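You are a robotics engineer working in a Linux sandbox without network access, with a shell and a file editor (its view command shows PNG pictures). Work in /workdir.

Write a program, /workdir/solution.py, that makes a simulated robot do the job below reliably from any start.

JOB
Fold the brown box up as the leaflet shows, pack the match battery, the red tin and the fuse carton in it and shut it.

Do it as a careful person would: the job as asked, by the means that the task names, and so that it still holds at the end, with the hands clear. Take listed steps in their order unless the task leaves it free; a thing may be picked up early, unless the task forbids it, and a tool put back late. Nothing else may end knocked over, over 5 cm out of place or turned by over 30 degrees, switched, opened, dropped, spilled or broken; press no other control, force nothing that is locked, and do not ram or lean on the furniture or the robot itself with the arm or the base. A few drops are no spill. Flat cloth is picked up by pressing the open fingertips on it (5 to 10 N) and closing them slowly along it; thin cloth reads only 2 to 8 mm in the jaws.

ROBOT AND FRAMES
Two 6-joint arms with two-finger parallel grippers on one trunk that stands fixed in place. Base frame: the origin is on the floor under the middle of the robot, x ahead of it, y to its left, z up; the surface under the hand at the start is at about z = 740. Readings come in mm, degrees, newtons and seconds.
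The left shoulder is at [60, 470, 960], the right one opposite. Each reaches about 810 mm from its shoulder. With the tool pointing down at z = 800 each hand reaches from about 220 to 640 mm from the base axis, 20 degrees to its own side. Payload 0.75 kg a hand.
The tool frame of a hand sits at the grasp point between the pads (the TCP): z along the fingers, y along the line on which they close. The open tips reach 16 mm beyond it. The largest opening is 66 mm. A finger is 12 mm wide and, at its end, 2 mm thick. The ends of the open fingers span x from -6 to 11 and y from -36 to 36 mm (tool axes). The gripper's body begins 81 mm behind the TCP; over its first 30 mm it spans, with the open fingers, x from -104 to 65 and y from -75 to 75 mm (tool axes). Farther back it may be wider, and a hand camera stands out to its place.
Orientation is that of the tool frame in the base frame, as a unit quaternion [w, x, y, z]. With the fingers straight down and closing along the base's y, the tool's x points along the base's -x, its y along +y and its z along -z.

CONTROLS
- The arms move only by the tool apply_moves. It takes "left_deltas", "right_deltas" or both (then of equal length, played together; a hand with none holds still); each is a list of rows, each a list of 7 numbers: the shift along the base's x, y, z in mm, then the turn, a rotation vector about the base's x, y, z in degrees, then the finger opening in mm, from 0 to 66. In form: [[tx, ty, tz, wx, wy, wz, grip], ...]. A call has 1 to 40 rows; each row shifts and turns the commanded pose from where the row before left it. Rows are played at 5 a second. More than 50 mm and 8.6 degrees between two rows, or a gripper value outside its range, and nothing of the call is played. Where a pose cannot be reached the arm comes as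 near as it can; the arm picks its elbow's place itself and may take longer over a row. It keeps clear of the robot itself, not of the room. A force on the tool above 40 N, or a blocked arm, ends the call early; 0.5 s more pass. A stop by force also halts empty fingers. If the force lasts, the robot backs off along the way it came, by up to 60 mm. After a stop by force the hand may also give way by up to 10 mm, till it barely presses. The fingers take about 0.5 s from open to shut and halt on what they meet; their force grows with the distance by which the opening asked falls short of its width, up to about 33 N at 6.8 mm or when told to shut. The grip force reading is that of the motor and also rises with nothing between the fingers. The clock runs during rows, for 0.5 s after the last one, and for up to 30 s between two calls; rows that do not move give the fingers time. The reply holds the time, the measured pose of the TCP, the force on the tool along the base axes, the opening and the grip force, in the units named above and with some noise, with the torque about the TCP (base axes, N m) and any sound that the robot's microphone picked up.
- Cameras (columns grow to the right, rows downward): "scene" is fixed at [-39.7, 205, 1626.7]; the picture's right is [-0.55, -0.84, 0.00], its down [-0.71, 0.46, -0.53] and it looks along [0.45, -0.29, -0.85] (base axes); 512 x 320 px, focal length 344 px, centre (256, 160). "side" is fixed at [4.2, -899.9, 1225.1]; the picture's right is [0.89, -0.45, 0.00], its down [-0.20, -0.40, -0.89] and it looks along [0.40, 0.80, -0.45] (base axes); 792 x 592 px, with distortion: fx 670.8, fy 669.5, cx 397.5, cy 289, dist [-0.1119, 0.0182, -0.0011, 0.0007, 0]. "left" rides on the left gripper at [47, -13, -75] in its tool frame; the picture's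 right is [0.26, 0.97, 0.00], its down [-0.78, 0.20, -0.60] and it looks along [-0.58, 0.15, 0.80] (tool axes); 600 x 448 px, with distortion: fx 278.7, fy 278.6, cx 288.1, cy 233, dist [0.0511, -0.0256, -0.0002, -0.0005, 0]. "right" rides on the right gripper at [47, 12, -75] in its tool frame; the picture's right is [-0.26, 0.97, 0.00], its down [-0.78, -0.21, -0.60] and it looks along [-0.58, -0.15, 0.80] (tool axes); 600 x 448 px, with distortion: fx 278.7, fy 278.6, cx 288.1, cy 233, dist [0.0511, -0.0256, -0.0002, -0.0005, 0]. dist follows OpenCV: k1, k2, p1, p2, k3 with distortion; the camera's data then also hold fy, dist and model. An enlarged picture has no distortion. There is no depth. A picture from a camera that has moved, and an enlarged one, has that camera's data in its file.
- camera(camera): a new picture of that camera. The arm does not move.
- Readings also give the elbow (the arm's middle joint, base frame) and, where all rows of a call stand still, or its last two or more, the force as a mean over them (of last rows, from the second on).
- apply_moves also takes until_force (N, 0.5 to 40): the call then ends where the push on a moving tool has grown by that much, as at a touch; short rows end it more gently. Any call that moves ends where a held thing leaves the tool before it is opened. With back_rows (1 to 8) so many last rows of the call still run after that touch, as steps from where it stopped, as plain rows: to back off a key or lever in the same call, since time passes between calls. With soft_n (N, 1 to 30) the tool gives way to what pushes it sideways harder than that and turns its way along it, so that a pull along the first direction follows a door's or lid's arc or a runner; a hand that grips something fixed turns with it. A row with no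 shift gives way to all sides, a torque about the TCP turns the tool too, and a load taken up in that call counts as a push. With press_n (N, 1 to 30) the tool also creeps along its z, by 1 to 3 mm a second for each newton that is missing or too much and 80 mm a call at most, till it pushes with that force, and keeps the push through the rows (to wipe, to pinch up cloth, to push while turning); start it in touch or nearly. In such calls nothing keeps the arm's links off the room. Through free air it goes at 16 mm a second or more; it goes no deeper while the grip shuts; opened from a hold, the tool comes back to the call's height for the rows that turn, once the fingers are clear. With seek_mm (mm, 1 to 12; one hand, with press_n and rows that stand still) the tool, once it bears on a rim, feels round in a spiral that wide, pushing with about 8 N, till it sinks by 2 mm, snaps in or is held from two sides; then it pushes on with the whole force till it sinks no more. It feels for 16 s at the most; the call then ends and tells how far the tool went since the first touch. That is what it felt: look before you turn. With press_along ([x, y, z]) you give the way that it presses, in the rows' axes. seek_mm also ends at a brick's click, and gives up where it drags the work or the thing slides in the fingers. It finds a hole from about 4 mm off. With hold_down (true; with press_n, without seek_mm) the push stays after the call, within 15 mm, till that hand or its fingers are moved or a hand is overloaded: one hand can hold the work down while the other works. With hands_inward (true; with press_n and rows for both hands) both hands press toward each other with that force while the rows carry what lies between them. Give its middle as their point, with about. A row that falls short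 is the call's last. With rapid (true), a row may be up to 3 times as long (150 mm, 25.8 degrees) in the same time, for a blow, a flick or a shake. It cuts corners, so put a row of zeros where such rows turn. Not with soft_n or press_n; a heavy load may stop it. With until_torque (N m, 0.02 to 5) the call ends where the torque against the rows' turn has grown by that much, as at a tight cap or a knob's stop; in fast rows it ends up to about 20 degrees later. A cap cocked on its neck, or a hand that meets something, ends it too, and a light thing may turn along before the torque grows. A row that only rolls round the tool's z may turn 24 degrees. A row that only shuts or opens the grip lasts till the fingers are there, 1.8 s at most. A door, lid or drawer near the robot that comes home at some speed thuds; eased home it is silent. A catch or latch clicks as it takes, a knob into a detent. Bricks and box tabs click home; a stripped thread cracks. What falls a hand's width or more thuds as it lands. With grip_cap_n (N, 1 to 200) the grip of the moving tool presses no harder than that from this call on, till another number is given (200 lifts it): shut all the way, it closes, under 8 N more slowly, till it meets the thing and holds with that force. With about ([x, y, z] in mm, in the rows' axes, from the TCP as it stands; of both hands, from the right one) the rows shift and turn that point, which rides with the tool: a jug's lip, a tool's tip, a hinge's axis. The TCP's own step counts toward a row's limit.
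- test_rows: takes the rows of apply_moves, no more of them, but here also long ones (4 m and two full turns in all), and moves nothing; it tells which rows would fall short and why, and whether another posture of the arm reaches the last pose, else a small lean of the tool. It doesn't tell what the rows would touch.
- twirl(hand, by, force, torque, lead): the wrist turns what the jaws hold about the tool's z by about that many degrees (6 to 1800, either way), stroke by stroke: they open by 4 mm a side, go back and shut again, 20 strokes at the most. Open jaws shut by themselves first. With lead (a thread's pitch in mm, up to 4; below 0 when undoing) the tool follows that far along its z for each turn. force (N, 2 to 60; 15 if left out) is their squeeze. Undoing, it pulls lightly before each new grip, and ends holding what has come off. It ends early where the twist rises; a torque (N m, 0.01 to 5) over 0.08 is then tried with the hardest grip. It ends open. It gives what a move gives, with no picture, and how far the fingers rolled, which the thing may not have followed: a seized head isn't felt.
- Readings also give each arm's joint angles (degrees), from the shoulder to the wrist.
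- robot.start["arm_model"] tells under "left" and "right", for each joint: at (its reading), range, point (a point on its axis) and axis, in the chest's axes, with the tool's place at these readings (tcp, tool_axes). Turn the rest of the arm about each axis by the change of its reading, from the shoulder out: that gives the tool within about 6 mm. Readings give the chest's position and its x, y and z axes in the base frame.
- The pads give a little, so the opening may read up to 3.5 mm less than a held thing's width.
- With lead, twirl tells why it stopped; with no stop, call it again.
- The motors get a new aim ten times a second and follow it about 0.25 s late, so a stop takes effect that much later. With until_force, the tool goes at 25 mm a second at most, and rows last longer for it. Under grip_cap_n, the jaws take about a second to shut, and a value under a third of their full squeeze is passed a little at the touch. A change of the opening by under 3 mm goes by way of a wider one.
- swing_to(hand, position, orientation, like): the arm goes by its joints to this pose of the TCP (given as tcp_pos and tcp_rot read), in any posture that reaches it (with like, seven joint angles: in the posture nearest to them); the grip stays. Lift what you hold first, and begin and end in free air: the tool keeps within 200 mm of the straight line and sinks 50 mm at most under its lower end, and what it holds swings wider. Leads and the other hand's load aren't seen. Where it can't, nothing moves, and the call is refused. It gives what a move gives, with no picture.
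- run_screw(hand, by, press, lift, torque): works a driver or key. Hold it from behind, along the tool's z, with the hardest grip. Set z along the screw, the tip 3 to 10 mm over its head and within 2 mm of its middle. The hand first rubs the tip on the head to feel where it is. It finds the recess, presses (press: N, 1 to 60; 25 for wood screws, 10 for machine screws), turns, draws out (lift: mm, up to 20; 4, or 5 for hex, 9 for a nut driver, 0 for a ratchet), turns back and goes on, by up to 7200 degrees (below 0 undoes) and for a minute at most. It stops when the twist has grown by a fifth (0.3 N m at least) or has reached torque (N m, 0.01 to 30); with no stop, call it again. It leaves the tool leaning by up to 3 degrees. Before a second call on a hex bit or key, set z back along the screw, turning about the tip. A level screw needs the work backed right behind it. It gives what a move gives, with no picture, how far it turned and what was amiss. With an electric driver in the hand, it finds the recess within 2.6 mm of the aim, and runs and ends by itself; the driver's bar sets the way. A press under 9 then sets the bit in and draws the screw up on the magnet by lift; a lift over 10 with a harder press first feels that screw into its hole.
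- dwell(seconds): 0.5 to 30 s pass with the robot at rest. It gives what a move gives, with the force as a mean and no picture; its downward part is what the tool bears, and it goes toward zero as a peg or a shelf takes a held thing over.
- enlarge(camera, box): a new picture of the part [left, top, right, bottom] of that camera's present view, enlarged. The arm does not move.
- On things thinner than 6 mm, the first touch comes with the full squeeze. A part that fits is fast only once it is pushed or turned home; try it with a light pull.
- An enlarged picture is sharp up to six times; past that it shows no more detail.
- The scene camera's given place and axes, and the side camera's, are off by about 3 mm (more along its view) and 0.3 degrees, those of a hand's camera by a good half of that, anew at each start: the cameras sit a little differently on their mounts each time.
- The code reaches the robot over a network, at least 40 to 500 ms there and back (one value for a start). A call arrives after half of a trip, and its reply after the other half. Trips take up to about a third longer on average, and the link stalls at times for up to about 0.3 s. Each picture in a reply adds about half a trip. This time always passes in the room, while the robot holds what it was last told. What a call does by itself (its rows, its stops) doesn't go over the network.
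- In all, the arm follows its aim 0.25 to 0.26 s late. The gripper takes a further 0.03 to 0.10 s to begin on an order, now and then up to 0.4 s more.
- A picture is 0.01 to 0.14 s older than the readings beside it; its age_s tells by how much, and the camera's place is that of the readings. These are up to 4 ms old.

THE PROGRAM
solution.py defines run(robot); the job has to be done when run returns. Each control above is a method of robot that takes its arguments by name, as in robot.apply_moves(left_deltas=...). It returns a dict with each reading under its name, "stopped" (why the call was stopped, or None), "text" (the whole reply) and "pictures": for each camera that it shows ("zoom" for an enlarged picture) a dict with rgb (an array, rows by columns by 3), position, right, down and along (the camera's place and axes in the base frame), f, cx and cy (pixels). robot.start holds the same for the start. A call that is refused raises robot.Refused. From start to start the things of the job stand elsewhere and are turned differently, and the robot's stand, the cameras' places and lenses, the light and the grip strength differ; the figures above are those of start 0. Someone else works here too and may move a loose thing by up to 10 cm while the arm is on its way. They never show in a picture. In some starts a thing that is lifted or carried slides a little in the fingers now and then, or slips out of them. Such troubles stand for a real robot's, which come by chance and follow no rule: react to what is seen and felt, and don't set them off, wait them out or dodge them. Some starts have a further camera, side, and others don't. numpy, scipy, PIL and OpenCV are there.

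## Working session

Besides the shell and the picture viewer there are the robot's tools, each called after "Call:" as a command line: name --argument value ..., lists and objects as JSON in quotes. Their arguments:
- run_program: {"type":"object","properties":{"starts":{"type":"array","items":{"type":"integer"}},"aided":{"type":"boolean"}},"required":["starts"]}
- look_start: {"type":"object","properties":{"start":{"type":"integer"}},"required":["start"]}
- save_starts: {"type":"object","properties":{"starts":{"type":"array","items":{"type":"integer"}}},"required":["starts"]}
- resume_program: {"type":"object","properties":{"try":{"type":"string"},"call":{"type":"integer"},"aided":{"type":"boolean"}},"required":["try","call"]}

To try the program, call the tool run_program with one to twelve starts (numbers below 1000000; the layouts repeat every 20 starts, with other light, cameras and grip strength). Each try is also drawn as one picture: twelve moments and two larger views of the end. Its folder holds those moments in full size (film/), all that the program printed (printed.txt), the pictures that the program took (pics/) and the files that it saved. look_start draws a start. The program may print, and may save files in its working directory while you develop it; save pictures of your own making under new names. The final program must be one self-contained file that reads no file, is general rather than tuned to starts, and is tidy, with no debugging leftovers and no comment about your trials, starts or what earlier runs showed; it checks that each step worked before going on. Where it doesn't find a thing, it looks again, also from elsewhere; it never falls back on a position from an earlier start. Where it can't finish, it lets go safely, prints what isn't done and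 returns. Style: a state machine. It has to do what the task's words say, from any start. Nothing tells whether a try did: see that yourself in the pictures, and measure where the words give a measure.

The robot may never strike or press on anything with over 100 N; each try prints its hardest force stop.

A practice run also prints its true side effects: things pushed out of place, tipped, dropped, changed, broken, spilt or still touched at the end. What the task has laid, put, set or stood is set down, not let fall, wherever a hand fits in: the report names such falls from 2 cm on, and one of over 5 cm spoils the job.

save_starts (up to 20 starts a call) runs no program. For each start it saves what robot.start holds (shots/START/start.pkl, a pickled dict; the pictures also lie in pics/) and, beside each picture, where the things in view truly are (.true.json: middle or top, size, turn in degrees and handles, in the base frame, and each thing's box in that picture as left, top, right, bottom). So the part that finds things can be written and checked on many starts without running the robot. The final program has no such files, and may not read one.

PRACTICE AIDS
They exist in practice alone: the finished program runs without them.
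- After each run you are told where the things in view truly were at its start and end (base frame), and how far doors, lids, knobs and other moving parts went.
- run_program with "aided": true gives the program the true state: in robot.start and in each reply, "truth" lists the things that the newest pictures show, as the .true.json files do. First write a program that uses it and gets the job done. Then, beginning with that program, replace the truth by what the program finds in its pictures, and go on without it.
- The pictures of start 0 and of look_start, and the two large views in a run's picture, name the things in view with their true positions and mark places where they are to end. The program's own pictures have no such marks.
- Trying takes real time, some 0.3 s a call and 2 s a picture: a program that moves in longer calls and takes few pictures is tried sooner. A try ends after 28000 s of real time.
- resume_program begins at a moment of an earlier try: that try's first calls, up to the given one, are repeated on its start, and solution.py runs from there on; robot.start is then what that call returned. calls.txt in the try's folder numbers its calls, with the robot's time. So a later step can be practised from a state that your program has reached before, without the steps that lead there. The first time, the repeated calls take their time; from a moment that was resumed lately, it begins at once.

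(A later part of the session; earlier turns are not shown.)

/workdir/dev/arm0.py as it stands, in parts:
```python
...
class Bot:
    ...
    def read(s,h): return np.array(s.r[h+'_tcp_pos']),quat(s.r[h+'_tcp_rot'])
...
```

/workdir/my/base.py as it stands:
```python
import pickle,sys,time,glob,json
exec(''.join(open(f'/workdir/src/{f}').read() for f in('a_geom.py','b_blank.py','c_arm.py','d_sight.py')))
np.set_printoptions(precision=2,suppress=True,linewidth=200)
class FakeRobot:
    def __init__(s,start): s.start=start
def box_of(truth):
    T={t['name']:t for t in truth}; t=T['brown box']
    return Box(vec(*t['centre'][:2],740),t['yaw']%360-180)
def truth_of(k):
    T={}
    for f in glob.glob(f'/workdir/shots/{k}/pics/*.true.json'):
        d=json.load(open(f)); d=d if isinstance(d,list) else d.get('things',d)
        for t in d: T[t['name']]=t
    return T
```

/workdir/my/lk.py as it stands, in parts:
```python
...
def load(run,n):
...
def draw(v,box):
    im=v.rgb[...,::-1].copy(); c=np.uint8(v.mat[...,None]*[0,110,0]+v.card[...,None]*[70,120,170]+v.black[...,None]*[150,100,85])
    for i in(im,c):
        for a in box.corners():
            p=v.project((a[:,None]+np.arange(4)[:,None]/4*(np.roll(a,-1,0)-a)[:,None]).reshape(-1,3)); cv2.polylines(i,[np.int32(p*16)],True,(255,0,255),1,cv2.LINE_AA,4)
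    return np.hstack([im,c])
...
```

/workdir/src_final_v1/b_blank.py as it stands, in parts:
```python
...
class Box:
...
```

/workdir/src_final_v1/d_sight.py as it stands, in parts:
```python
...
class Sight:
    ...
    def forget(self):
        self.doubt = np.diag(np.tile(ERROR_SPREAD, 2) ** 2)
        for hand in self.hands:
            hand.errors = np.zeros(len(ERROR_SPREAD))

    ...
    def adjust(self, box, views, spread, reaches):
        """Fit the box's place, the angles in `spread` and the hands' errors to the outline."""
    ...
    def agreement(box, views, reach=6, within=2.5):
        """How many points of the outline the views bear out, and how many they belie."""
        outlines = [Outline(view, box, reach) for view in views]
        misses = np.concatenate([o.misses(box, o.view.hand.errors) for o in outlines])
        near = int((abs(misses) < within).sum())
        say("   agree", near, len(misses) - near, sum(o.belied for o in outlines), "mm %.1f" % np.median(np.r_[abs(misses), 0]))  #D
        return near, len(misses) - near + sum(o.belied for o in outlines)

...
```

```bash
cd /workdir; cat src/c_arm.py src/e_fold.py
```

```text
# ---------------------------------------------------------------- arms

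JOINTS = [0, 1, 3, 4, 5, 6]                               # the readings that belong to real joints
JOINT_RANGE = vec([-175, 175], [-104, 69], [22, 178], [-175, 175], [-105, 124], [-172, 172])
JOINT_SLACK = vec(.15, .65, .42, .2, .3, .22)             # how far friction lets a joint trail
JOINT_STIFFNESS = vec(90, 330, 300, 35, 150, 10)          # N m per radian
UPPER_ARM, FOREARM, WRIST = vec(59.55, 0, 300), 300.0, 200.0
TIP = vec(2.5, 0, 16)                                     # between the fingertips, in tool axes
OPEN = 66.0
FULL_GRIP = 200

# A hand's errors: of its joint readings, of its shoulder's place, of its camera's place and aim,
# and the pixels by which its pictures make the card look wider.
OFFSETS, STAND, MOUNT, AIM, BLOOM = slice(0, 6), slice(6, 9), slice(9, 12), slice(12, 15), 15
ERROR_SPREAD = vec(1.2, .7, .7, 3, 3, 3, 6, 6, 2, 1.2, 1.2, 2, .25, .25, .1, 1)


@dataclass
class Goal:
    """The tool's point `tool` at `point`; what is left out stays as it is.

    The tool then pushes with `force` at its point `bearing` and twists with `torque` (N m).
    """
    point: np.ndarray = None
    turn: np.ndarray = None
    grip: float = None
    force: np.ndarray = (0, 0, 0)
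    torque: np.ndarray = (0, 0, 0)
    tool: np.ndarray = tuple(TIP)
    bearing: np.ndarray = None
    rows: int = 1


class Arm:
    """Kinematics and elasticity of one arm."""

    def __init__(self, name, model, chest):
        self.name = name
        self.sign = 1 if name == "right" else -1
        self.shoulder = chest + vec(*model["point"][0][:2], 0)

    def chain(self, q):
        """The tool's place and turn, and a point and the axis of each joint."""
        s = self.sign
        waist = about_z(s * q[0])
        elbow = self.shoulder + waist @ about_y(q[1]) @ UPPER_ARM
        forearm = waist @ about_y(q[1] + q[2])
        wrist = elbow + FOREARM * forearm[:, 2]
        rolled = forearm @ about_z(s * q[3])
        turn = rolled @ about_y(q[4]) @ about_z(s * q[5])
        points = np.array([self.shoulder, self.shoulder, elbow, wrist, wrist, wrist])
        axes = np.array([s * Z, waist[:, 1], waist[:, 1], s * forearm[:, 2], rolled[:, 1],
                         s * turn[:, 2]])
        return wrist + WRIST * turn[:, 2], turn, points, axes

    def forward(self, q):
        return self.chain(q)[:2]

    def inverse(self, place, turn):
        """The joint angles for a pose of the TCP, or None where it is too far."""
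        d = place - WRIST * turn[:, 2] - self.shoulder
        upper, crook = norm(UPPER_ARM), atan2(UPPER_ARM[0], UPPER_ARM[2])
        c = (d @ d - upper ** 2 - FOREARM ** 2) / (2 * upper * FOREARM)
        if abs(c) > 1:
            return None
        bend, waist = np.degrees(np.arccos(c)), atan2(d[1], d[0])
        lift = (atan2(norm(d[:2]), d[2]) - crook
                - atan2(FOREARM * sin(bend), upper + FOREARM * cos(bend)))
        m = (about_z(waist) @ about_y(lift + bend + crook)).T @ turn
        return vec(self.sign * waist, lift, bend + crook, self.sign * atan2(m[1, 2], m[0, 2]),
                   atan2(norm(m[:2, 2]), m[2, 2]), self.sign * atan2(m[2, 1], -m[2, 0]))

    def give(self, q, point, force, torque):
        """By how much the joints' aims must lead to push and twist like this at a point."""
        _, _, points, axes = self.chain(q)
        moments = np.cross((point - points) / 1000, force) + torque
        return np.degrees((axes * moments).sum(1) / JOINT_STIFFNESS)


class Hand(Arm):
    """Moves one arm, allowing for its joints' offsets, softness and friction."""

    def __init__(self, link, name):
        start = link.robot.start
        super().__init__(name, start["arm_model"][name], vec(*start["chest position"]).round(-1))
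        self.link = link
        self.errors = np.zeros(len(ERROR_SPREAD))
        self.grip = min(OPEN, self.gap)
        self.run = np.zeros(6)            # each joint's last travel in one direction
        self.aim = self.strain = self.lead = self.command = None
        self.reckon(self.load())

    def reading(self, what):
        return self.link.reply[f"{self.name}_{what}"]

    @property
    def gap(self):
        return self.reading("finger_gap")

    @property
    def squeeze(self):
        return self.reading("gripper_force")

    @property
    def pinches(self):
        """Whether there is card between the shut fingers."""
        return .8 < self.gap < 12

    @property
    def force(self):
        return vec(*self.reading("force"))

    @property
    def read_pose(self):
        w, x, y, z = self.reading("tcp_rot")
        return vec(*self.reading("tcp_pos")), Rotation.from_quat([x, y, z, w]).as_matrix()

    @property
    def joints(self):
        read = vec(*self.reading("joint angles"))[JOINTS]
        finer = self.inverse(*self.read_pose)
        return finer if finer is not None and abs(finer - read).max() < 1.5 else read

    def actual(self, joints, errors=None):
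        """Where the tool truly is at these joint readings."""
        errors = self.errors if errors is None else errors
        place, turn = self.forward(joints + errors[OFFSETS])
        return place + errors[STAND], turn

    def solve(self, point, turn, tool=TIP):
        """The joint readings at which the tool's point truly lies there, or None."""
        q = self.inverse(point - turn @ tool - self.errors[STAND], turn)
        return None if q is None else q - self.errors[OFFSETS]

    @property
    def pose(self):
        return self.actual(self.joints)

    def at(self, tool=TIP):
        place, turn = self.pose
        return place + turn @ tool

    def load(self):
        """How far the joints' aims lead them, going by the force reading."""
        q = self.joints
        return self.give(q, self.forward(q)[0], -self.force, -vec(*self.reading("torque")))

    def reckon(self, lead, strain=0):
        """Take the arm to be where it reads, its aim leading by friction and strain."""
        self.aim, self.lead, self.strain = self.joints, lead + np.zeros(6), strain + np.zeros(6)
        self.command = self.aim + self.lead + self.strain

    @staticmethod
    def leeway(q):
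        """How far the joints are from the ends of their ranges, and the elbow from straight."""
        return -np.inf if q is None else min(*(q - JOINT_RANGE[:, 0]), *(JOINT_RANGE[:, 1] - q))

    def reaches(self, point, turn, margin=3, tool=TIP):
        return self.leeway(self.solve(point, turn, tool)) > margin

    def leaned_to_reach(self, points, turn, tool=TIP):
        """The turn, tipped away from the shoulder by as much as it takes to reach all points."""
        away = (np.mean(points, 0) - self.shoulder) * [1, 1, 0]
        for angle in range(0, 55, 3):
            tipped = self.easiest(points[0], leaning(turn, away, angle))
            if all(self.reaches(point, tipped, 6, tool) for point in points):
                return tipped
        raise Trouble(f"the {self.name} hand cannot reach {np.round(points[0])}")

    def steps(self, goal, step, swing):
        """Joint readings on the way to a goal: a straight way, where the joints' ranges allow it."""
        q0 = self.aim
        place, turn0 = self.actual(q0)
        point0 = place + turn0 @ goal.tool
        point1 = point0 if goal.point is None else goal.point
        turn1 = turn0 if goal.turn is None else goal.turn
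        q1 = self.solve(point1, turn1, goal.tool)
        if q1 is None:
            raise Trouble(f"the {self.name} hand cannot reach {np.round(point1)}")
        change = turn_vector(turn1 @ turn0.T)
        wide = min(abs(q1[5] - q0[5]), abs(q1[5] - q0[5] + q1[3] - q0[3])) > 100
        angle = max(norm(change), abs(q1[5] - q0[5]) if wide else 0)
        count = int(max(goal.rows, np.ceil(norm(point1 - point0) / step), np.ceil(angle / swing)))
        parts = np.arange(1, count + 1) / count
        by_joints = q0 + (q1 - q0) * parts[:, None]
        straight = [self.solve(point0 + (point1 - point0) * part,
                               self.actual(q)[1] if wide else turn_by(change * part) @ turn0, goal.tool)
                    for part, q in zip(parts, by_joints)]
        margin = min(2, self.leeway(q0), self.leeway(q1)) - 1
        return zip(parts, straight if all(self.leeway(q) > margin for q in straight) else by_joints)

    def rows(self, goals, step, swing, friction, pace):
        """The rows for some goals, and for each row the goal that it serves."""
        rows, owners = [], []
        place, turn = self.forward(self.command)
        self.run = np.zeros(6)
        for number, goal in enumerate(goals):
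            self.grip = self.grip if goal.grip is None else float(np.clip(goal.grip, 0, OPEN))
            bearing = goal.tool if goal.bearing is None else goal.bearing
            strain0, lead0 = self.strain, self.lead
            for part, aim in self.steps(goal, step, swing):
                q = aim + self.errors[OFFSETS]
                tcp, axes = self.forward(q)
                wanted = self.give(q, tcp + axes @ bearing, vec(*goal.force), vec(*goal.torque))
                strain = strain0 + (wanted - strain0) * part
                change = aim + strain - self.aim - self.strain
                self.run = np.where(self.run * change < 0, change, self.run + change)
                if friction:
                    self.lead = np.clip(self.lead + 8 * change,
                                        np.minimum(-JOINT_SLACK, .7 * self.lead),
                                        np.maximum(JOINT_SLACK, .7 * self.lead))
                else:
                    self.lead = lead0 * (1 - part)
                self.aim, self.strain, self.command = aim, strain, aim + strain + self.lead
                next_place, next_turn = self.forward(self.command)
                shift, change = next_place - place, turn_vector(next_turn @ turn.T)
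                count = int(max(1, np.ceil(norm(shift) / 49 / pace), np.ceil(norm(change) / 8.5 / pace)))
                rows += [[*(shift / count).tolist(), *(change / count).tolist(), self.grip]] * count
                owners += [number] * count
                place, turn = next_place, next_turn
        return rows, owners

    def push(self, *goals, step=30, swing=6, friction=False, persist=False, **options):
        """Go on from the last goal, in touch with something. Tells whether all rows ran.

        With `persist`, a panel that slides out of the fingers does not end the move.
        """
        for _ in range(16):
            rows, owners = self.rows(goals, step, swing, friction, 2 if options.get("rapid") else 1)
            played = self.link.play(self, rows, **options)
            if played == len(rows):
                return True
            self.reckon(self.load())
            if not (persist and self.link.lost_hold):
                break
            goals = goals[owners[played]:]
        return False

    def bear(self, *goals, **options):
        """Like push, but from where the tool is and with the force that it feels now."""
        self.reckon(0, self.load())
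        return self.push(*goals, **options)

    def move(self, *goals, **options):
        """Move through free air."""
        done = self.push(*goals, friction=True, **options)
        if done:
            trailing = np.clip(self.command - self.joints, -JOINT_SLACK, JOINT_SLACK)
            self.reckon(np.where(abs(self.run) > 3 * JOINT_SLACK, JOINT_SLACK * np.sign(self.run),
                                 trailing))
        return done

    def settle(self, point, turn, tool=TIP, within=1.5):
        """Move through free air, and correct until the tool is there."""
        for _ in range(4):
            self.move(Goal(point, turn, tool=tool))
            if norm(self.at(tool) - point) < within:
                break

    def easiest(self, point, turn):
        """Of a turn and the same one with the fingers swapped, that with the wrist less wound up."""
        def winding(choice):
            q = self.solve(point, choice)
            return np.inf if q is None else abs(q[5])
        return min(turn, turn @ about_z(180), key=winding)

    def over(self, height):
        """The goal of rising to a height, and of drawing in as far as it takes to reach that."""
        place, turn = self.actual(self.aim)
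        point, home = vec(*(place + turn @ TIP)[:2], height), unit((self.shoulder - place) * [1, 1, 0])
        back = next((back for back in range(0, 100, 5) if self.reaches(point + back * home, turn, 0)), 0)
        return Goal(point + back * home)

    def rise(self, height):
        if self.at()[2] < height:
            self.reckon(self.load())
            self.move(self.over(height))

    def travel(self, point, turn, grip=None, tool=TIP):
        """Go up, across and down to a point. Tells whether the way was free."""
        clear = self.link.clear_height
        goals = [self.over(clear)] if self.at()[2] < clear - 15 else []
        goals += [Goal(vec(*point[:2], max(clear, point[2])), turn, grip, tool=tool), Goal(point, tool=tool)]
        return self.move(*goals, step=45, swing=11, rapid=True, grip_cap_n=FULL_GRIP)

    def let_go(self, grip=None, rise=3):
        """Stop pressing, and open the fingers."""
        self.bear(Goal(self.at() + rise * Z, rows=2), Goal(grip=grip, rows=2), grip_cap_n=FULL_GRIP)

    def stay(self, seconds):
        self.link.reply = self.link.robot.dwell(seconds=seconds)


class Link:
    """The robot and its newest readings."""

    def __init__(self, robot):
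        self.robot = robot
        self.reply = robot.start
        self.clear_height = TABLE + 85        # fingertips pass over the box at this height
        self.clicks = 0
        self.left, self.right = Hand(self, "left"), Hand(self, "right")

    @property
    def lost_hold(self):
        return "left the tool" in self.reply["text"]

    def play(self, hand, rows, **options):
        """Tells how many rows were done."""
        for first in range(0, len(rows), 40):
            self.reply = self.robot.apply_moves(
                **{f"{hand.name}_deltas": rows[first:first + 40]}, **options)
            self.clicks += "".join(re.findall(r"heard:.*", self.reply["text"])).count("click")
            if self.reply["stopped"] or "out of reach" in self.reply["text"]:
                row = re.search(r"row (\d+)", self.reply["text"])
                return min(len(rows), first + int(row[1])) - 1 if row else first
        return len(rows)

# ---------------------------------------------------------------- folding

FRONT = ("front", "top", "inner")
LYING = 30.0      # below this angle only friction can lift a panel's edge


class Crease:
    """One hand at a panel whose parent lies flat on the table.

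    The inner fingertip stands in the crease and holds the parent down, while the hand rolls
    about it and the outer finger takes the panel's edge along. The card springs back after
    each roll, but less far, so that the next bite is deeper.
< truncated lines 332-375 >
...rn done

    def land(self, rest, confirm):
        """Stand the inner tip on the parent, with the outer one over the table beyond the edge."""
        hand, reach = self.hand, self.length * cos(rest)
        gap = min(OPEN, reach + 22)
        flat, inner, outer = -atan2(CARD, gap), self.inner(gap), self.outer(gap)
        spot = self.line - (gap + 4 - reach) / 2 * self.out
        turn = self.turn(flat - 2.5 if rest < LYING else flat + 2.5)
        hand.travel(spot + 60 * Z, turn, gap, inner)
        confirm()
        hand.settle(spot + 9 * Z, turn, inner)
        if rest < LYING:
            hand.push(Goal(spot + 2 * Z, tool=inner), Goal(force=-14 * Z, tool=outer, rows=2))
            self.table = hand.at(outer)[2]
            self.note("table")  #D
        hand.push(Goal(spot, self.turn(flat + 2.5), tool=inner, rows=2),
                  Goal(force=-14 * Z, tool=inner, rows=2))
        hand.bear(Goal(self.anchor, self.turn(flat + 2.5), force=-14 * Z, tool=inner, rows=2))
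        self.note("landed")  #D

    def holds_edge(self, gap):
        return self.hand.gap > gap - 9 and self.hand.squeeze > 5

    def break_in(self, top=50):
        """The first roll, from the flat, where friction alone holds the edge."""
        hand, gap, wide = self.hand, self.length - 2.5, self.hand.gap
        drop = self.anchor[2] - self.table - .3
        flat = -atan2(CARD - .3, gap) - atan2(drop - CARD + .3, wide)
        lowered = 2.5 - atan2(CARD, wide)
        for _ in range(3):
            above = hand.at(self.outer(wide))[2] - self.table
            if above > .8:
                lowered -= atan2(above, wide)
                hand.push(Goal(None, self.turn(lowered), None, -14 * Z, tool=self.inner(wide)))
                self.note("lowered")  #D
        lowered -= atan2(CARD, gap) - atan2(CARD, wide)
        hand.push(Goal(None, self.turn(lowered), gap, -14 * Z, bearing=self.inner(gap), rows=2))
        self.note("bite")  #D
        if hand.gap > self.length + .5:
            eased = Goal(force=-6 * Z, bearing=self.inner(gap))
            hand.push(eased, eased)
            self.note("eased")  #D
        self.roll(flat, 26, drag=3)
        self.roll(flat + 2, 26, drag=4, twist=.1, grip=gap - 12, grip_cap_n=15)
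        self.roll(flat + 9.5, 26, drag=7, twist=.3, swing=1.5)
        if self.holds_edge(gap):
            self.roll(22, 26, drag=7, twist=.4, swing=1.6, grip_cap_n=22)
        if self.holds_edge(gap):
            self.roll(top, 22, drag=5, twist=.3, swing=3)
        return self.holds_edge(gap)

    def let_back(self):
        """Let the panel spring back, and stand astride it again."""
        self.spread(self.length + 7, 14, grip_cap_n=FULL_GRIP)
        self.roll(-1, 14, swing=5)

    def stand_up(self, bitten):
        """From astride a panel that stands off the table to a deep pinch on it."""
        hand, steep = self.hand, self.length * cos(44) - 4
        if bitten:
            self.let_back()
        for _ in range(3):
            self.spread(steep, 18, grip_cap_n=20)
            if hand.gap < steep + 2.5:
                self.spread(0, 10, grip_cap_n=26)
                hand.push(Goal(force=-10 * Z, rows=2))
                self.note("pinch")  #D
                if hand.gap < 12:
                    return hand.pinches
            self.roll(49, 18, drag=3, twist=.3, grip=hand.gap - 8, swing=3.5, grip_cap_n=18)
            self.let_back()
        return False

    def overbend(self, roll, seconds):
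        """With a deep pinch, bend the panel past the upright and bring it back."""
        hand, height = self.hand, 6
        foot = hand.at()
        hand.push(Goal(foot, grip=12), grip_cap_n=FULL_GRIP)
        hand.push(Goal(foot + height * Z, self.turn(0)), Goal(grip=0, rows=2), friction=True)
        self.note("deep")  #D
        foot = hand.at() - height * Z

        def bent(angle, **load):
            return Goal(foot + height * (cos(angle) * Z - sin(angle) * self.out), self.turn(angle),
                        **load)

        hand.push(*[bent(roll * part, force=-3 * Z, torque=-.3 * self.axis)
                    for part in (.25, .5, .75, 1)], swing=4, friction=True)
        hand.stay(seconds)
        self.note("over")  #D
        hand.push(*[bent(roll * part) for part in (.66, .33, 0)], friction=True)
        self.note("back")  #D

    def squash(self, angle):
        """From astride the upright panel, stand the inner tip well inside and press the panel over."""
        hand, inset, wide = self.hand, self.length + 2, self.inner(OPEN)
        foot = vec(*hand.at()[:2], self.line[2])
        spot = foot - inset * self.out
        hand.bear(Goal(foot + 7 * Z, self.turn(0), rows=2), Goal(grip=OPEN, rows=3),
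                  grip_cap_n=FULL_GRIP)
        hand.move(Goal(spot + 6 * Z, self.turn(2), tool=wide, rows=2))
        hand.push(Goal(spot, tool=wide), Goal(force=-18 * Z, tool=wide, rows=2))
        self.note("wide")  #D
        anchor = self.anchor
        hinge = anchor + (inset - 2) * self.out - CARD / 2 * Z

        def on_panel(a, radius=None):
            radius = radius or inset * sin(min(a - 85, 44))
            return (hinge + radius * (cos(a) * self.out + sin(a) * Z)
                    + CARD / 2 * (sin(a) * self.out - cos(a) * Z))

        def anchored(a):
            span = on_panel(a) - anchor
            gap = norm(span) - 2
            return Goal(anchor, self.turn(max(2, atan2(span[2], span @ self.out))), gap, -18 * Z,
                        tool=self.inner(gap))

        hand.bear(Goal(anchor, None, 58, -18 * Z, tool=self.inner(58)),
                  *[anchored(a) for a in (95, 110, 120, 130)], swing=4, persist=True)
        self.note("130")  #D
        hinge = hinge + hand.at(self.outer(hand.gap)) - on_panel(130)
        hand.push(*[Goal(on_panel(a), self.turn(roll), gap, -18 * Z, tool=self.outer(gap), rows=2)
                    for a, gap, roll in self.WAY_DOWN if a <= angle], swing=4, persist=True)
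        self.note("squashed")  #D
        hand.bear(*[Goal(on_panel(a, 32), self.turn(roll), 16, tool=self.outer(16), rows=2)
                    for a, roll in ((135, 36), (115, 20), (95, 3))], persist=True)
        self.note("back")  #D

    def pinch(self, rest, height, confirm=lambda: None):
        """Take hold of a panel that stands, which also sets it upright."""
        hand, lean = self.hand, self.length * cos(rest) / 2 * self.out
        hand.travel(self.line + lean + 70 * Z, self.turn(0), 50)
        confirm()
        hand.settle(self.line + lean + 58 * Z, self.turn(0), within=4)
        hand.move(Goal(self.line + lean + height * Z), Goal(self.line + height * Z, grip=20),
                  Goal(grip=0, rows=2), step=20)
        self.note("pinched")  #D
        return hand.pinches

    def hauled(self, box, there, height, lean):
        """The goal for a pinch on this wall that draws the box to another place."""
        point = self.line + height * (cos(lean) * Z - sin(lean) * self.out)
        return Goal(there.at(*box.local(point)), about_z(there.yaw - box.yaw) @ self.turn(lean))

    def leave(self):
        self.hand.let_go(max(44, self.hand.gap), 2)
        self.hand.rise(self.line[2] + 75)
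        self.note("left")  #D


def twist_ear(hand, box, name, most=164):
    """Pinch an ear from above and swing it in, well past the square. Tells the angle that it keeps."""
    across, along = np.sign(PANELS[name].pivot)
    radius, height, rest = 48, 30, box.angle[name]
    hinge = box.at(102.5 * across, 83 * along, height)

    def swung(angle, flip, lift=0, **more):
        way = box.way(-across * sin(angle), along * cos(angle))
        return Goal(hinge + radius * way + lift * Z, upright(flip * way), **more)

    def winding(flip):
        goals = [swung(angle, flip) for angle in np.linspace(-6, most, 10)]
        return abs(np.unwrap([hand.solve(goal.point, goal.turn)[5] for goal in goals], period=360)).max()

    flip = min((1, -1), key=winding)
    first = swung(rest - 6, flip)
    hand.travel(first.point + 32 * Z, first.turn, 44)
    hand.settle(first.point + 28 * Z, first.turn, within=3)
    hand.move(first, swung(rest - 2, flip, grip=20), Goal(grip=0, rows=2), step=14)
    note("held", hand)  #D
    angle = rest
    for stop in (80, 125, most):
        if hand.pinches and stop > angle:
            rest = max(rest, .7 * (angle - 24))
            hand.move(*[swung(a, flip, 2) for a in np.linspace(angle, stop, 6)[1:]], swing=7.5)
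            angle = stop
            note("twisted", hand)  #D
    if hand.pinches:
        rest = 88
        hand.move(*[swung(a, flip, 1) for a in (135, 120, 105, 92)], swing=7.5)
    hand.move(Goal(grip=22, rows=2))
    hand.rise(hinge[2] + 45)
    note("let go", hand)  #D
    return rest


def press_on(hand, spot, turn, gap, force, confirm=lambda: None):
    """Stand both fingertips on a spot and press."""
    hand.travel(spot + 30 * Z - 35 * turn[:, 2], turn, gap)
    confirm()
    hand.settle(spot + 12 * Z, turn, within=3)
    hand.push(Goal(spot + Z), Goal(force=-force * Z, rows=2))
    note("pressed", hand)  #D


def pin(hand, spot, toward, lean, gap):
    press_on(hand, spot, leaning(upright(toward), toward, lean), gap, 20)


def drag(hand, shift, force):
    """Draw the thing that the fingertips press on along the table."""
    first, turn = hand.at(), hand.actual(hand.aim)[1]
    stages = int(np.ceil(norm(shift) / 70))
    for part in [*(np.arange(stages) + 1) / stages, 1]:
        here = hand.at()
        way = (first + shift * part - here) * [1, 1, 0]
        if norm(way) > 5:
            push = force * (.4 * unit(way) - Z)
            hand.bear(Goal(here, force=push, rows=2), Goal(here + way, turn, force=push),
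                      step=10, friction=True)
            note("dragged", hand)  #D
    hand.bear(Goal(hand.at(), force=-.6 * force * Z, rows=2))
    hand.let_go()
    hand.rise(first[2] + 65)


class Roll:
    """The left hand rolls the front wall over the ears, and the right one presses its tabs home."""

    ALONG = 52
    # The angles of the front, top and inner wall, the outer finger's height, the push down and inward.
    # The front wall stays short of upright until the inner one has drawn the side walls in by their ears.
    WAY_OVER = [((69, 7, 72), 38, 0, 3), ((76, 6, 73), 38, 0, 2), ((80, 6, 77), 38, 0, 1.5),
                ((81, 9, 91), 33, 5, 0), ((82, 12, 104), 25, 8, 0), ((83, 14, 114), 16, 12, 0),
                ((85, 16, 120), 14, 12, 1), ((87, 24, 123), 14, 11, 1), ((89, 35, 124), 14, 9, 1),
                ((90, 47, 123), 14, 7, 1), ((90, 58, 122), 14, 6, 0)]

    def __init__(self, link, box):
        self.link, self.left, self.right, self.box = link, link.left, link.right, box
        self.out = box.way(0, 1)
        self.straight = self.left.easiest(box.at(0, 86, 20), upright(box.way(1, 0)))
        self.side = np.sign(self.straight[:, 1] @ self.out)

    def on(self, angles, name, v):
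        return self.box.bent(**dict(zip(FRONT, angles))).on(name, self.ALONG, v, 0)

    def bearing(self, angles):
        """Where the finger nearer the box's middle bears on the inner wall.

        While it alone lifts the front wall, it grips only if it bears near the crease.
        """
        return self.on(angles, "inner", np.interp(angles[0], (60, 70, 90), (170, 180, 185)))

    def pushing(self, angles, lean, gap, force=(0, 0, 0), rows=1):
        return Goal(self.bearing(angles), leaning(self.straight, -self.out, lean), gap,
                    force, tool=TIP - self.side * gap / 2 * Y, rows=rows)

    def astride(self, angles, height, down, inward):
        span = self.on(angles, "front", 86.5 + height) - self.bearing(angles)
        gap = norm(span) + np.interp(sum(angles), (180, 200, 215, 240), (0, 2, 2, -2))
        return self.pushing(angles, atan2(-span[2], span @ self.out), gap, -down * Z - inward * self.out, 3)

    def push_up(self):
        """Get under the inner wall from behind, and push the front wall up by it."""
        hand, rest = self.left, vec(*[self.box.angle[name] for name in FRONT])

        def lean(angles):
            return np.clip(176 - sum(angles), 12, 42)

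        first, slope = self.pushing(rest, lean(rest), 0), max(90, rest.sum())
        behind = first.point + 18 * (sin(slope) * self.out - cos(slope) * Z)
        if not hand.travel(behind - 30 * first.turn[:, 2], first.turn, 0, first.tool):
            raise Trouble("the way to the inner wall is blocked")
        hand.settle(behind, first.turn, first.tool, within=2.5)
        note("behind", hand, first.tool)  #D
        hand.move(first, step=5)
        way = [(front, 9, max(rest[1:].sum(), np.interp(front, (0, 13, 32), (58, 77, 90))) - 9)
               for front in np.linspace(rest[0] + 2, max(59, rest[0] + 6), 12)]
        gaps = np.interp(range(12), (3, 11), (0, OPEN))
        for part in np.split(np.arange(12), 3):
            hand.move(*[self.pushing(way[i], lean(way[i]), gaps[i]) for i in part], step=5, swing=3)
            note("up", hand, self.pushing(way[0], 0, hand.gap).tool); say("     plan", np.round(way[part[-1]]), self.box.local(self.bearing(way[part[-1]])))  #D
        hand.move(self.pushing(way[-1], 42, OPEN), swing=4)
        note("behind the front", hand, self.pushing(way[0], 0, hand.gap).tool)  #D

    def roll_over(self):
        """Tells whether the fingers close on the doubled wall."""
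        for goal in self.WAY_OVER:
            self.left.push(self.astride(*goal), persist=True)
            note("roll", self.left, self.pushing(goal[0], 0, self.left.gap).tool); say("     plan", goal, self.box.local(self.astride(*goal).point))  #D
        self.left.push(Goal(grip=0, rows=3))
        note("rolled", self.left)  #D
        return 4 < self.left.gap < 14

    def lock(self):
        """Tells whether the tabs clicked home."""
        left, right, clicks = self.left, self.right, self.link.clicks
        spot, turn = self.box.at(-86, 82, 57), leaning(upright(self.out), self.out, 20)
        right.move(Goal(self.box.at(-92, -35, 85), turn, 10), Goal(spot + 20 * Z))
        right.settle(spot + 8 * Z, turn)
        left.push(Goal(grip=0, rows=5), grip_cap_n=9)
        right.push(Goal(spot))

        def press(force):
            right.bear(Goal(vec(*spot[:2], right.at()[2]), turn, force=-25 * Z, rows=2))
            right.push(Goal(force=-force * Z), Goal(force=-force * Z, rows=2))
            note(f"press {force}", right)  #D

        def draw():
            left.bear(Goal(left.at() - 3 * Z, force=-16 * Z, rows=3))
            note("draw", left)  #D

        for force in (36, 42, 50, 58):
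            press(force)
            if self.link.clicks == clicks and force < 50:
                draw()
            if self.link.clicks > clicks:     # the tabs take a little before the wall's top lies level
                for _ in range(2):
                    press(38)
                    draw()
                break
        right.let_go(rise=10)
        right.rise(TABLE + 110)
        return self.link.clicks > clicks
```

```bash
cd /workdir; cat > my/f54.py <<'E'
exec(open('/workdir/my/lk.py').read().split("if __name__")[0])
L,views,sight=load('094_start54',1)
sight.forget()
box=Box(**L['guess']); print(box.centre,box.yaw)
b,d=sight.adjust(box,views,{},(50,40,30,20,12,8,5,5))
print(b.centre,b.yaw)
for v in views: print(sight.agreement(b,[v]))
ims=[cv2.resize(draw(v,b),(900,336),interpolation=cv2.INTER_AREA) for v in views[:6]]
cv2.imwrite('/workdir/my/a.png',np.vstack([np.hstack(ims[i:i+2]) for i in range(0,len(ims),2)]))
E
python3 my/f54.py; python3 my/rolls.py 094
```

```text
[ 293. -116.  740.] -16
[ 290.11 -120.27  740.  ] -14.092693828775475
(124, 79)
(112, 87)
(58, 71)
(111, 76)
(77, 91)
(51, 62)
(117, 74)
(116, 26)
(74, 24)
(50, 21)
(99, 41)
(104, 22)
(51, 24)
(114, 30)
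## runs/094_start45 est-true 6.1 -0.5 0.1 fs 80 ns 83
   front   79   79   84   84   90   90   90   90   90   90   90   90
     top    6    9    9    9    9   12   17   25   35   48   56   59
   inner   59   75   77   90  102  104  109  112  115  121  121  121
     ffe   87   87   87   90   90   90   90   90   90   90   90   90
     nfe   87   87   87   87   90   90   90   90   90   90   90   90
      fs   80   80   80   80   80   80   83   83   86   87   87   87
      Fz    3    0    0    5    8   15   18   22   19   13   12    5
     gap   46   48   48   46   45   44   38   31   25   15    9    9
     407 634.4 R press 36 [-85.   78.5  55.5] F [ 5. 12. 21.] g 9.8 0.0 inner:119 top:61 | 365 1 -5
     408 635.6 L draw [49.2 82.1 15.3] F [ 3. -3. 16.] g 9.0 11.5 inner:105 top:75 | 365 0 -5
        >> 409 heard: click, click
     410 637.9 R press 42 [-85.2  78.1  53.1] F [-0. -4. 34.] g 9.5 0.1 inner:97 top:84 fs:89 ns:89 | 365 1 -5 tilt 1
     412 640.1 R press 38 [-85.3  78.8  52.5] F [1. 3. 3.] g 9.5 0.0 inner:90 top:91 | 365 1 -5 tilt 1
     413 641.4 L draw [49.3 82.8 13.2] F [ 3. -2. 16.] g 9.0 12.3  | 365 1 -5
     415 643.7 R press 38 [-84.8  78.4  52.3] F [-0.  0. 30.] g 10.0 0.0  | 365 1 -5
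     416 644.9 L draw [49.5 82.3 12.4] F [-1.  2. 18.] g 9.0 12.2 inner:87 top:93 | 365 1 -5
## runs/094_start46 est-true -2.6 0.7 0.3 fs 79 ns 84
   front   78   80   87   88   88   90   90   90   90   90   90   90
     top    4    8    8    8    8   10   16   24   36   47   56   59
   inner   65   83   83   92  100  106  112  115  117  122  122  122
     ffe   86   86   89   89   89   90   90   90   90   90   90   90
     nfe   87   87   89   89   89   89   89   89   89   89   89   89
      fs   79   79   79   79   80   80   83   83   86   86   86   88
      Fz    3   -1    1    5    8    7   12   15   13    8    9    1
     gap   47   48   48   46   44   56   38   31   23   14    9    8
     414 672.2 R press 36 [-85.4  77.4  54.7] F [ 5. 17. 24.] g 10.1 0.3 inner:117 top:63 | 373 1 -5
        >> 415 heard: click, click
     415 673.5 L draw [53.9 81.9 18.3] F [ 7. -5. 14.] g 8.9 12.4 inner:101 top:80 | 373 1 -5
     417 676.0 R press 38 [-85.2  78.8  51.9] F [ 1. -0. 36.] g 10.1 0.3 inner:94 top:87 back:-2 | 372 1 -5 tilt 3
     418 677.3 L draw [54.  83.3 14.2] F [-3.  3. 16.] g 8.9 12.6 inner:89 top:91 ns:89 fs:89 | 372 1 -5 tilt 1
     420 679.6 R press 38 [-85.7  79.8  51.6] F [0. 2. 2.] g 9.8 0.1 inner:87 top:94 | 372 2 -6 tilt 1
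     421 680.9 L draw [53.7 84.1 12.1] F [ 7. -6. 16.] g 9.1 13.2  | 372 3 -6
## runs/094_start47 est-true -2.1 -2.5 -0.4 fs 78 ns 84
   front   75   78   84   89   89   89   89   89   89   89   89   89
     top    6    9    9    9    9   12   19   31   43   45   58   58
   inner   67   80   80   85   96  109  113  115  119  125  121  121
     ffe   86   86   88   95   92   90   90   90   90   90   90   90
     nfe   87   87   88   88   91   91   91   91   91   91   91   91
      fs   78   78   78   78   80   82   84   85   87   87   87   87
      Fz    4   -1   -1    6    8   12   16   15    8    4    4   -2
     gap   47   48   48   46   45   45   38   30   21   15    8    8
     375 710.6 R press 36 [-87.8  80.9  58.1] F [ 2.  8. 25.] g 10.3 0.3 inner:119 top:61 | 374 -1 -6 tilt 1
     376 712.1 L draw [46.1 79.3  9.7] F [ 5. -5. 16.] g 8.3 17.3 inner:114 top:66 | 374 -1 -6
        >> 378 heard: click, click | stopped in row 3 (right hand): the force on the tool passed its limit at 40 N (the readings are from after the stop); 
     378 715.3 R press 42 [-87.1  79.5  56.1] F [-0. -1.  4.] g 10.3 0.3 fs:89 inner:99 top:81 ns:89 | 374 -1 -6
     380 718.3 R press 38 [-87.1  79.7  55.7] F [ 1.  3. 29.] g 10.2 0.0  | 374 -1 -6
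     381 719.9 L draw [46.1 79.4  7.5] F [-3.  1. 14.] g 8.3 17.7  | 374 -1 -6
     383 722.8 R press 38 [-87.   79.4  55.1] F [-2. -5. 35.] g 10.2 0.0 inner:96 top:85 | 374 -1 -6
     384 724.3 L draw [46.4 79.6  6.4] F [ 2. -4. 20.] g 8.3 17.7 inner:91 top:90 | 374 -1 -6
## runs/094_start48 est-true 3.0 -3.9 0.0 fs 78 ns 81
   front   82   82   87   92   92   92   92   92   90   90   90   90
     top    7    9    9    9   12   14    7   15   24   33   42   51
   inner   58   76   76   81   81   85   96  114  114  116  118  123
     ffe   87   87   91   97   97   97   95   91   91   91   91   91
     nfe   88   88   88   99   99   99   96   91   91   90   90   90
      fs   78   78   78   78   78   80   80   83   83   85   85   87
      Fz    3    0    1   11   23   30    1   27   18   19   17    8
     gap   46   48   48   47   45   44   38   29   25   21   17   10
     367 575.5 R press 36 [-85.9  79.1  56.2] F [-1.  1. 20.] g 9.3 0.0 top:64 inner:116 | 374 2 -6
        >> 368 heard: click, click
     368 577.2 L draw [58.2 80.  23.2] F [ 3. -1. 14.] g 9.0 8.1 top:80 inner:100 | 374 2 -6
     370 579.4 R press 38 [-85.8  78.4  53. ] F [ 2.  2. 32.] g 9.3 0.0 top:88 ns:89 inner:92 fs:89 | 373 2 -6
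     371 580.6 L draw [58.1 80.6 17.6] F [ 1. -1. 14.] g 9.4 8.4 top:91 inner:89 | 373 2 -6
     373 582.8 R press 38 [-85.8  79.4  52.2] F [ -5. -13.  38.] g 9.3 0.2 top:94 inner:86 | 373 2 -6 tilt 1
     374 584.0 L draw [57.2 80.9 11.6] F [-0. -1.  3.] g 9.0 7.5 back:-2 | 373 2 -6 tilt 1
## runs/094_start53 est-true 1.4 1.7 0.5 fs 65 ns 79
   front   76   81   88   94   97   97   95   95   90   90   90   90
     top    6    6    6    6    6    6    6   11   11    8    8   10
   inner   64   70   70   70   70   72   70   70   77   79   82   70
     ffe   83   93  104  115  121  121  111  111  100   94   94   97
     nfe   86   86   89  110  134  134  116  118  104   98   98   98
      fs   65   67   67   71   73   73   73   76   76   78   78   78
      Fz    3    6    4   11   18   31    1   33    5   29   28   30
     gap   46   49   48   47   46   46   59   30   27   14   12    0
## runs/094_start53 est-true 2.6 2.7 0.3 fs 74 ns 79
   front   84   84   90   95   95   95   95   91   91   91   91   91
     top    3    7    7    7   10   14    8   10   10    7    7    5
   inner   52   70   70   70   70   70   79   80   92  101  106  111
     ffe   88   91  100  108  109  111  111   92   92   91   91   91
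     nfe   88   88   90  114  117  117  110   93   93   91   91   91
      fs   74   74   74   74   76   76   78   78   78   80   80   80
      Fz    2    1    2   13   24   32    3    2   32   30   30   27
     gap   46   48   48   46   45   43   35   32   21   20   18   18
## runs/094_start53 est-true 2.5 2.0 0.2 fs 74 ns 79
   front   75   76   82   89   93   93   93   93   93   93   93   93
     top    2    4    4    4    4    4    4   11    6    4    4    4
   inner   68   83   83   83   83   86   86   81   87   90   92   92
     ffe   84   91  101  110  118  121  121  121  121  121  121  121
     nfe   84   86   88   89  105  115  115  111  111  111  111  111
      fs   71   71   71   74   76   78   78   80   80   80   82   82
      Fz    2    0    0    9   18   31    2   33   34   33   33   30
     gap   46   48   48   46   46   44   37   30   25   23   23   22
## runs/094_start53 est-true 2.5 1.7 0.1 fs 75 ns 79
   front   74   74   82   88   93   93   93   87   90   90   90   90
     top    2    4    4    4    4    2    2    5   16   29   39   50
   inner   69   84   84   84   84   88   88   95  121  123  125  125
     ffe   84   90  100  110  118  118  118   92   90   90   90   90
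     nfe   84   84   88   89  103  105  105   92   90   90   90   90
      fs   71   71   71   74   77   77   79   79   85   85   87   87
      Fz    2    0    0   10   18   34    2   25   20   18   17   11
     gap   46   49   49   47   47   45   36   30   21   16   12   10
     572 849.1 R press 36 [-86.1  79.8  57.7] F [ 2.  5. 32.] g 9.7 0.2 inner:119 top:61 | 371 -8 -6 tilt 1
     573 850.3 L draw [58.3 75.4 32.4] F [ 0. -1. 19.] g 8.2 23.2 inner:112 top:68 | 371 -8 -6 tilt 1
        >> 575 heard: click, click
     575 852.5 R press 42 [-85.9  79.1  55.7] F [-0. -2. 38.] g 9.7 0.3 inner:97 top:84 fs:89 ns:89 | 371 -8 -6 tilt 1
     577 854.7 R press 38 [-85.9  80.2  54.8] F [-0. -2.  4.] g 9.5 0.1 inner:92 top:89 | 371 -8 -6 tilt 2
     578 855.9 L draw [58.4 76.1 30.2] F [ 5. -5. 15.] g 8.6 23.8  | 371 -7 -6 tilt 2
     580 858.1 R press 38 [-86.   79.8  54.6] F [ 1.  6. 30.] g 9.7 0.5  | 371 -7 -6 tilt 1
     581 859.3 L draw [58.6 75.8 30. ] F [ 1. -1. 18.] g 8.6 23.2 inner:90 | 371 -7 -6 tilt 1
## runs/094_start55 est-true -2.0 -0.5 0.7 fs 77 ns 81
   front   85   88   92   92   92   92   92   92   90   90   90   90
     top    6    9    9   11   11   14    7   12   12   21   29   32
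   inner   54   69   69   75   78   81   91   89  118  118  118  122
     ffe   88   91   98   98   98   98   98   98   90   90   90   90
     nfe   88   88  101  101  101  101   98   98   91   91   91   91
      fs   77   77   77   77   78   78   80   80   84   84   85   85
      Fz    4    1    3   16   25   34    2   31   27   25   22   17
     gap   46   49   48   46   45   43   38   29   21   19   17   15
## runs/094_start55 est-true -1.9 -0.7 0.5 fs 78 ns 81
   front   72   72   79   86   89   91   91   91   91   91   91   91
     top   24   24   24   24   24   20   22   22   24   17   20   21
   inner   71   72   72   72   75   78   78   81   81   99  105  108
     ffe   85   90  100  109  114  117  117  117  117   99   91   91
     nfe   84   84   87   87   91   94   94   94   94   92   92   92
      fs   76   76   76   80   82   84   84   86   86   86   83   83
      Fz    3   -1   -2    6   15   24   28    9   29   26   25   21
     gap   46   48   48   46   46   45   43   37   23   20   19   18
## runs/094_start55 est-true -1.6 -0.5 0.3 fs 78 ns 81
   front   76   73   79   85   90   90   90   90   90   90   90   90
     top   23   23   23   23   23   21   23   21   15   19   25   29
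   inner   70   72   72   72   76   79   79   83   98  104  107  110
     ffe   87   91  100  109  116  116  118  118  112   92   90   90
     nfe   86   86   86   88   92   92   92   92   92   92   90   90
      fs   76   76   76   80   83   83   86   87   91   83   83   84
      Fz    1   -3   -2    6   15   26   31    8   27   25   21   18
     gap   46   48   48   46   46   46   44   36   28   25   23   20
## runs/094_start55 est-true -1.8 -0.1 0.6 fs 78 ns 81
   front   75   70   77   81   85   91   91   91   91   91   91   91
     top   24   24   24   24   22   22   22   16   20   22   22   16
   inner   72   74   74   78   80   83   85   96   98   98   98  107
     ffe   84   88   98  104  109  118  118  114  109  109  107  105
     nfe   86   86   86   90   95  103  103  100   98   98   98   96
      fs   78   78   78   81   83   88   88   91   91   91   91   91
      Fz    2   -2   -2    6   14   22   29   26   31   28   29   26
     gap   46   48   48   46   46   44   42   36   32   31   30   29
## runs/094_start57 est-true 6.0 -3.8 -0.4 fs 80 ns 78
   front   74   80   86   92   92   92   92   92   92   90   90   90
     top    6    8    8    8    8    7    7   10    5   19   26   31
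   inner   70   80   80   82   84   89   93   91  101  122  126  126
     ffe   86   86   89   97  102  102  100  100   98   90   90   90
     nfe   85   85   92  100  100  100  100  100   98   90   90   90
      fs   80   80   80   80   80   80   80   80   83   85   85   85
      Fz    3    0    0    8   19   30    3   29   30   22   23   18
     gap   47   48   48   46   45   46   38   29   25   17   14   12
     421 647.6 R press 36 [-92.3  79.7  53. ] F [ 4. 15. 26.] g 10.0 0.6 ns:88 inner:120 top:58 fs:88 | 373 -2 -3
     422 649.4 L draw [57.4 73.3 29.2] F [ 4. -5. 10.] g 8.9 8.8  | 373 -2 -3
     424 651.6 R press 42 [-92.1  83.5  52.9] F [-1. -2. 34.] g 9.7 0.0 back:-2 top:60 | 373 -1 -3 tilt 4
     425 652.8 L draw [56.5 75.6 22. ] F [ 2. -3. 12.] g 9.0 9.9  | 373 -1 -3 tilt 4
     427 654.9 R press 50 [-92.4  85.2  53.2] F [ 0. -0.  5.] g 10.0 0.0  | 373 0 -3 tilt 4
     429 657.2 R press 58 [-92.8  82.   49.6] F [1. 3. 0.] g 10.1 0.1 back:-0 | 375 0 -2
## runs/094_start57 est-true 6.4 -3.7 -0.7 fs 81 ns 80
   front   71   67   74   80   83   92   92   92   92   92   92   92
     top   31   31   31   31   29   29   23   21   18   12    8    5
   inner   68   68   68   72   74   77   85   89   93  101  105  110
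     ffe   85   85   85   91   94  104  102  102   98   98   98   95
     nfe   92   88   98  108  112  124  122  120  118  116  114  112
      fs   81   81   81   81   81   84   84   84   84   84   84   84
      Fz    2   -3   -2    6   15   21   27   30    4   26   27   23
     gap   46   48   48   46   46   43   40   36   32   25   24   23
## runs/094_start57 est-true 6.0 -3.9 -0.9 fs 81 ns 78
   front   75   70   76   83   86   91   91   91   89   89   89   89
     top   22   22   22   22   22   18   18   25   33   42   57   59
   inner   73   75   75   77   79   82   86  105  109  113  121  121
     ffe   85   85   85   88   88   94   94   92   90   90   90   90
     nfe   84   84   93  103  107  114  114   92   90   90   90   90
      fs   81   81   81   81   81   81   81   83   83   86   88   88
      Fz    1   -4   -1    8   14   21   30   22   21   20   14   10
     gap   46   48   48   46   46   44   42   31   25   19    9    9
     547 820.5 R press 36 [-87.3  79.9  56.7] F [ 2.  3. 26.] g 9.7 0.2 inner:116 top:64 | 365 5 -5
        >> 548 heard: click, click
     548 821.7 L draw [54.7 81.1 20. ] F [-0. -2. 17.] g 9.2 14.0 inner:100 top:81 | 365 5 -5
     550 824.0 R press 38 [-87.2  79.6  54. ] F [-2. -4. 34.] g 9.8 0.5 inner:92 top:89 | 365 5 -5 tilt 1
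     551 825.2 L draw [54.3 81.5 14.6] F [-0. -0. 16.] g 9.1 13.8 ns:89 inner:89 top:91 fs:89 | 365 5 -5 tilt 1
     553 827.5 R press 38 [-87.4  80.1  53.7] F [0. 1. 4.] g 9.4 0.0 inner:86 top:94 | 365 5 -5 tilt 1
     554 828.8 L draw [54.4 81.4 12.2] F [ 3. -2. 13.] g 8.9 13.7  | 365 5 -5 tilt 1
## runs/094_start58 est-true 4.9 4.3 1.1 fs 80 ns 80
   front   83   88   91   91   91   91   90   90   90   90   90   90
     top    6    9    9   12    9    9   14   20   29   40   55   58
   inner   56   70   72   86   94  103  108  111  114  116  122  122
     ffe   88   88   94   94   92   90   90   90   90   90   90   90
     nfe   88   88   94   94   92   90   90   90   90   90   90   90
      fs   80   80   80   80   80   80   82   82   85   85   88   88
      Fz    3    0    1   10   15   19   20   24   21   16   13    7
     gap   46   48   48   45   46   44   40   34   28   22   10    8
     327 524.9 R press 36 [-86.4  78.4  56.2] F [ 2.  8. 23.] g 10.6 0.0 top:63 inner:117 | 363 2 -6
        >> 328 heard: click, click
     328 526.6 L draw [49.  82.2 11. ] F [ 4. -4. 10.] g 8.8 9.0 top:80 inner:100 | 363 2 -6
     330 528.9 R press 38 [-86.3  77.9  53.8] F [ -5. -12.  34.] g 10.6 0.1 top:84 inner:96 | 363 2 -6 tilt 1
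     331 530.1 L draw [48.2 82.9  5.5] F [ 1. -1. 13.] g 9.1 10.2 ns:89 top:90 inner:90 fs:89 | 363 3 -6 tilt 1
     333 532.3 R press 38 [-86.8  78.8  52.8] F [0. 4. 2.] g 10.5 0.1 top:93 inner:88 | 363 3 -6 tilt 1
     334 533.5 L draw [48.3 83.   4.3] F [ 1. -1. 12.] g 8.9 8.5  | 363 3 -6 tilt 1
## runs/094_start59 est-true -0.4 -4.4 -0.1 fs 79 ns 79
   front   78   78   86   91   91   91   91   89   89   89   89   89
     top    6   10   10   10   10    8   15   24   34   48   58   58
   inner   66   84   84   84   87   94  107  112  114  117  121  121
     ffe   87   87   88   94   94   94   91   91   91   91   91   91
     nfe   86   86   96  101  101  101   91   90   90   90   90   90
      fs   79   79   79   79   79   79   82   84   84   87   87   87
      Fz    3    0    1   10   23   30   24   25   24   20   12    4
     gap   46   48   48   46   45   45   38   31   25   17    9    8
     341 594.0 R press 36 [-86.7  80.   57.3] F [ 1.  8. 24.] g 9.7 0.0 fs:88 top:73 inner:107 | 369 4 -5
        >> 342 heard: click, click
     342 595.4 L draw [49.3 81.5 14.2] F [-6.  6. 13.] g 8.9 11.0 top:80 inner:101 | 369 4 -5
     344 598.0 R press 38 [-86.4  79.6  55.4] F [-4. -9. 34.] g 9.7 0.1 top:89 inner:92 | 369 4 -5
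     345 599.4 L draw [48.5 82.4  7.5] F [ 0.  1. 13.] g 9.3 11.6 ns:89 top:91 inner:90 | 369 4 -5
     347 601.9 R press 38 [-86.5  79.4  55.1] F [ 0. -1.  3.] g 9.7 0.1 top:94 inner:87 | 369 5 -5
     348 603.3 L draw [48.4 82.   6.7] F [-0. -1. 14.] g 8.6 10.6  | 369 4 -5
## runs/094_start60 est-true -3.4 -1.6 -0.4 fs 78 ns 83
   front   74   76   82   86   89   89   89   89   89   90   90   90
     top    6    9    9    9    9    9   14   24   35   46   57   59
   inner   68   82   82   88   92  110  113  116  116  122  122  122
     ffe   85   85   88   88   91   90   90   90   90   90   90   90
     nfe   86   86   88   88   88   90   90   90   90   90   90   90
      fs   78   78   78   78   78   82   82   85   85   87   87   87
      Fz    4    0    0    4    9   10   12   15   16    9    8    5
     gap   47   48   48   46   44   42   38   30   23   14    8    8
     353 588.8 R press 36 [-88.1  80.1  56.7] F [ 5. 15. 29.] g 9.6 0.1 top:61 inner:119 | 376 2 -4
     354 590.1 L draw [53.  80.9 19.7] F [ 4. -4. 15.] g 8.8 15.6 top:75 inner:105 | 376 2 -4
        >> 355 heard: click, click
     356 592.4 R press 42 [-88.1  80.5  54.1] F [ 1.  1. 39.] g 9.7 0.1 fs:89 top:87 inner:94 | 376 3 -4 tilt 1
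     358 594.9 R press 38 [-88.1  79.7  53.8] F [ 1.  8. 31.] g 9.6 0.2 ns:89 top:90 inner:91 | 376 3 -4
     359 596.1 L draw [53.3 82.3 17.9] F [ 3. -5. 16.] g 8.8 15.8  | 376 3 -4
     361 598.5 R press 38 [-88.1  81.5  53.2] F [ 1.  2. 35.] g 9.6 0.2 back:-2 top:93 inner:87 | 376 3 -4 tilt 2
     362 599.8 L draw [53.  82.8 17.2] F [-2.  1. 19.] g 8.8 15.3  | 376 4 -4 tilt 1
## runs/094_start67 est-true -2.9 -2.3 -0.5 fs 77 ns 81
   front   77   77   84   89   92   92   92   92   92   90   90   90
     top    7   10   10   10   10    6    6    6    4   16   24   24
   inner   64   79   79   79   82   88   91   96  100  119  119  125
     ffe   86   86   92  100  104  104  104  102  102   90   90   90
     nfe   86   86   88   90   99   99   99   96   96   90   90   90
      fs   77   77   77   77   79   79   81   81   83   85   85   85
      Fz    5   -1    0    8   16   29   32    6   28   23   22   19
     gap   46   48   48   46   46   45   43   34   26   17   15   14
     390 580.3 R press 36 [-84.9  79.7  59.6] F [ 4.  8. 28.] g 10.3 0.6 fs:88 inner:122 top:48 | 379 -6 -7
     391 581.5 L draw [58.4 73.4 29.6] F [ 2. -2. 10.] g 9.4 7.6 inner:113 top:67 ns:88 | 380 -6 -7
        >> 392 heard: click, click
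     393 583.6 R press 42 [-85.   79.3  55.4] F [-1.  1. 37.] g 9.9 0.1 fs:89 back:-2 inner:91 top:89 | 380 -5 -6 tilt 2
     395 585.7 R press 38 [-85.3  80.3  55.4] F [-1. -6. 40.] g 10.2 0.1 inner:89 top:92 | 380 -4 -6 tilt 2
     396 586.9 L draw [56.7 76.7 18.7] F [ 1. -3. 10.] g 9.6 8.1 inner:87 top:94 | 380 -4 -6 tilt 2
     398 589.0 R press 38 [-85.4  79.6  55.5] F [-2. -2.  4.] g 10.1 0.0 ns:90 | 381 -3 -6 tilt 2
     399 590.2 L draw [56.2 76.8 16.5] F [ 4. -2. 11.] g 9.2 9.3  | 381 -3 -6 tilt 1
```

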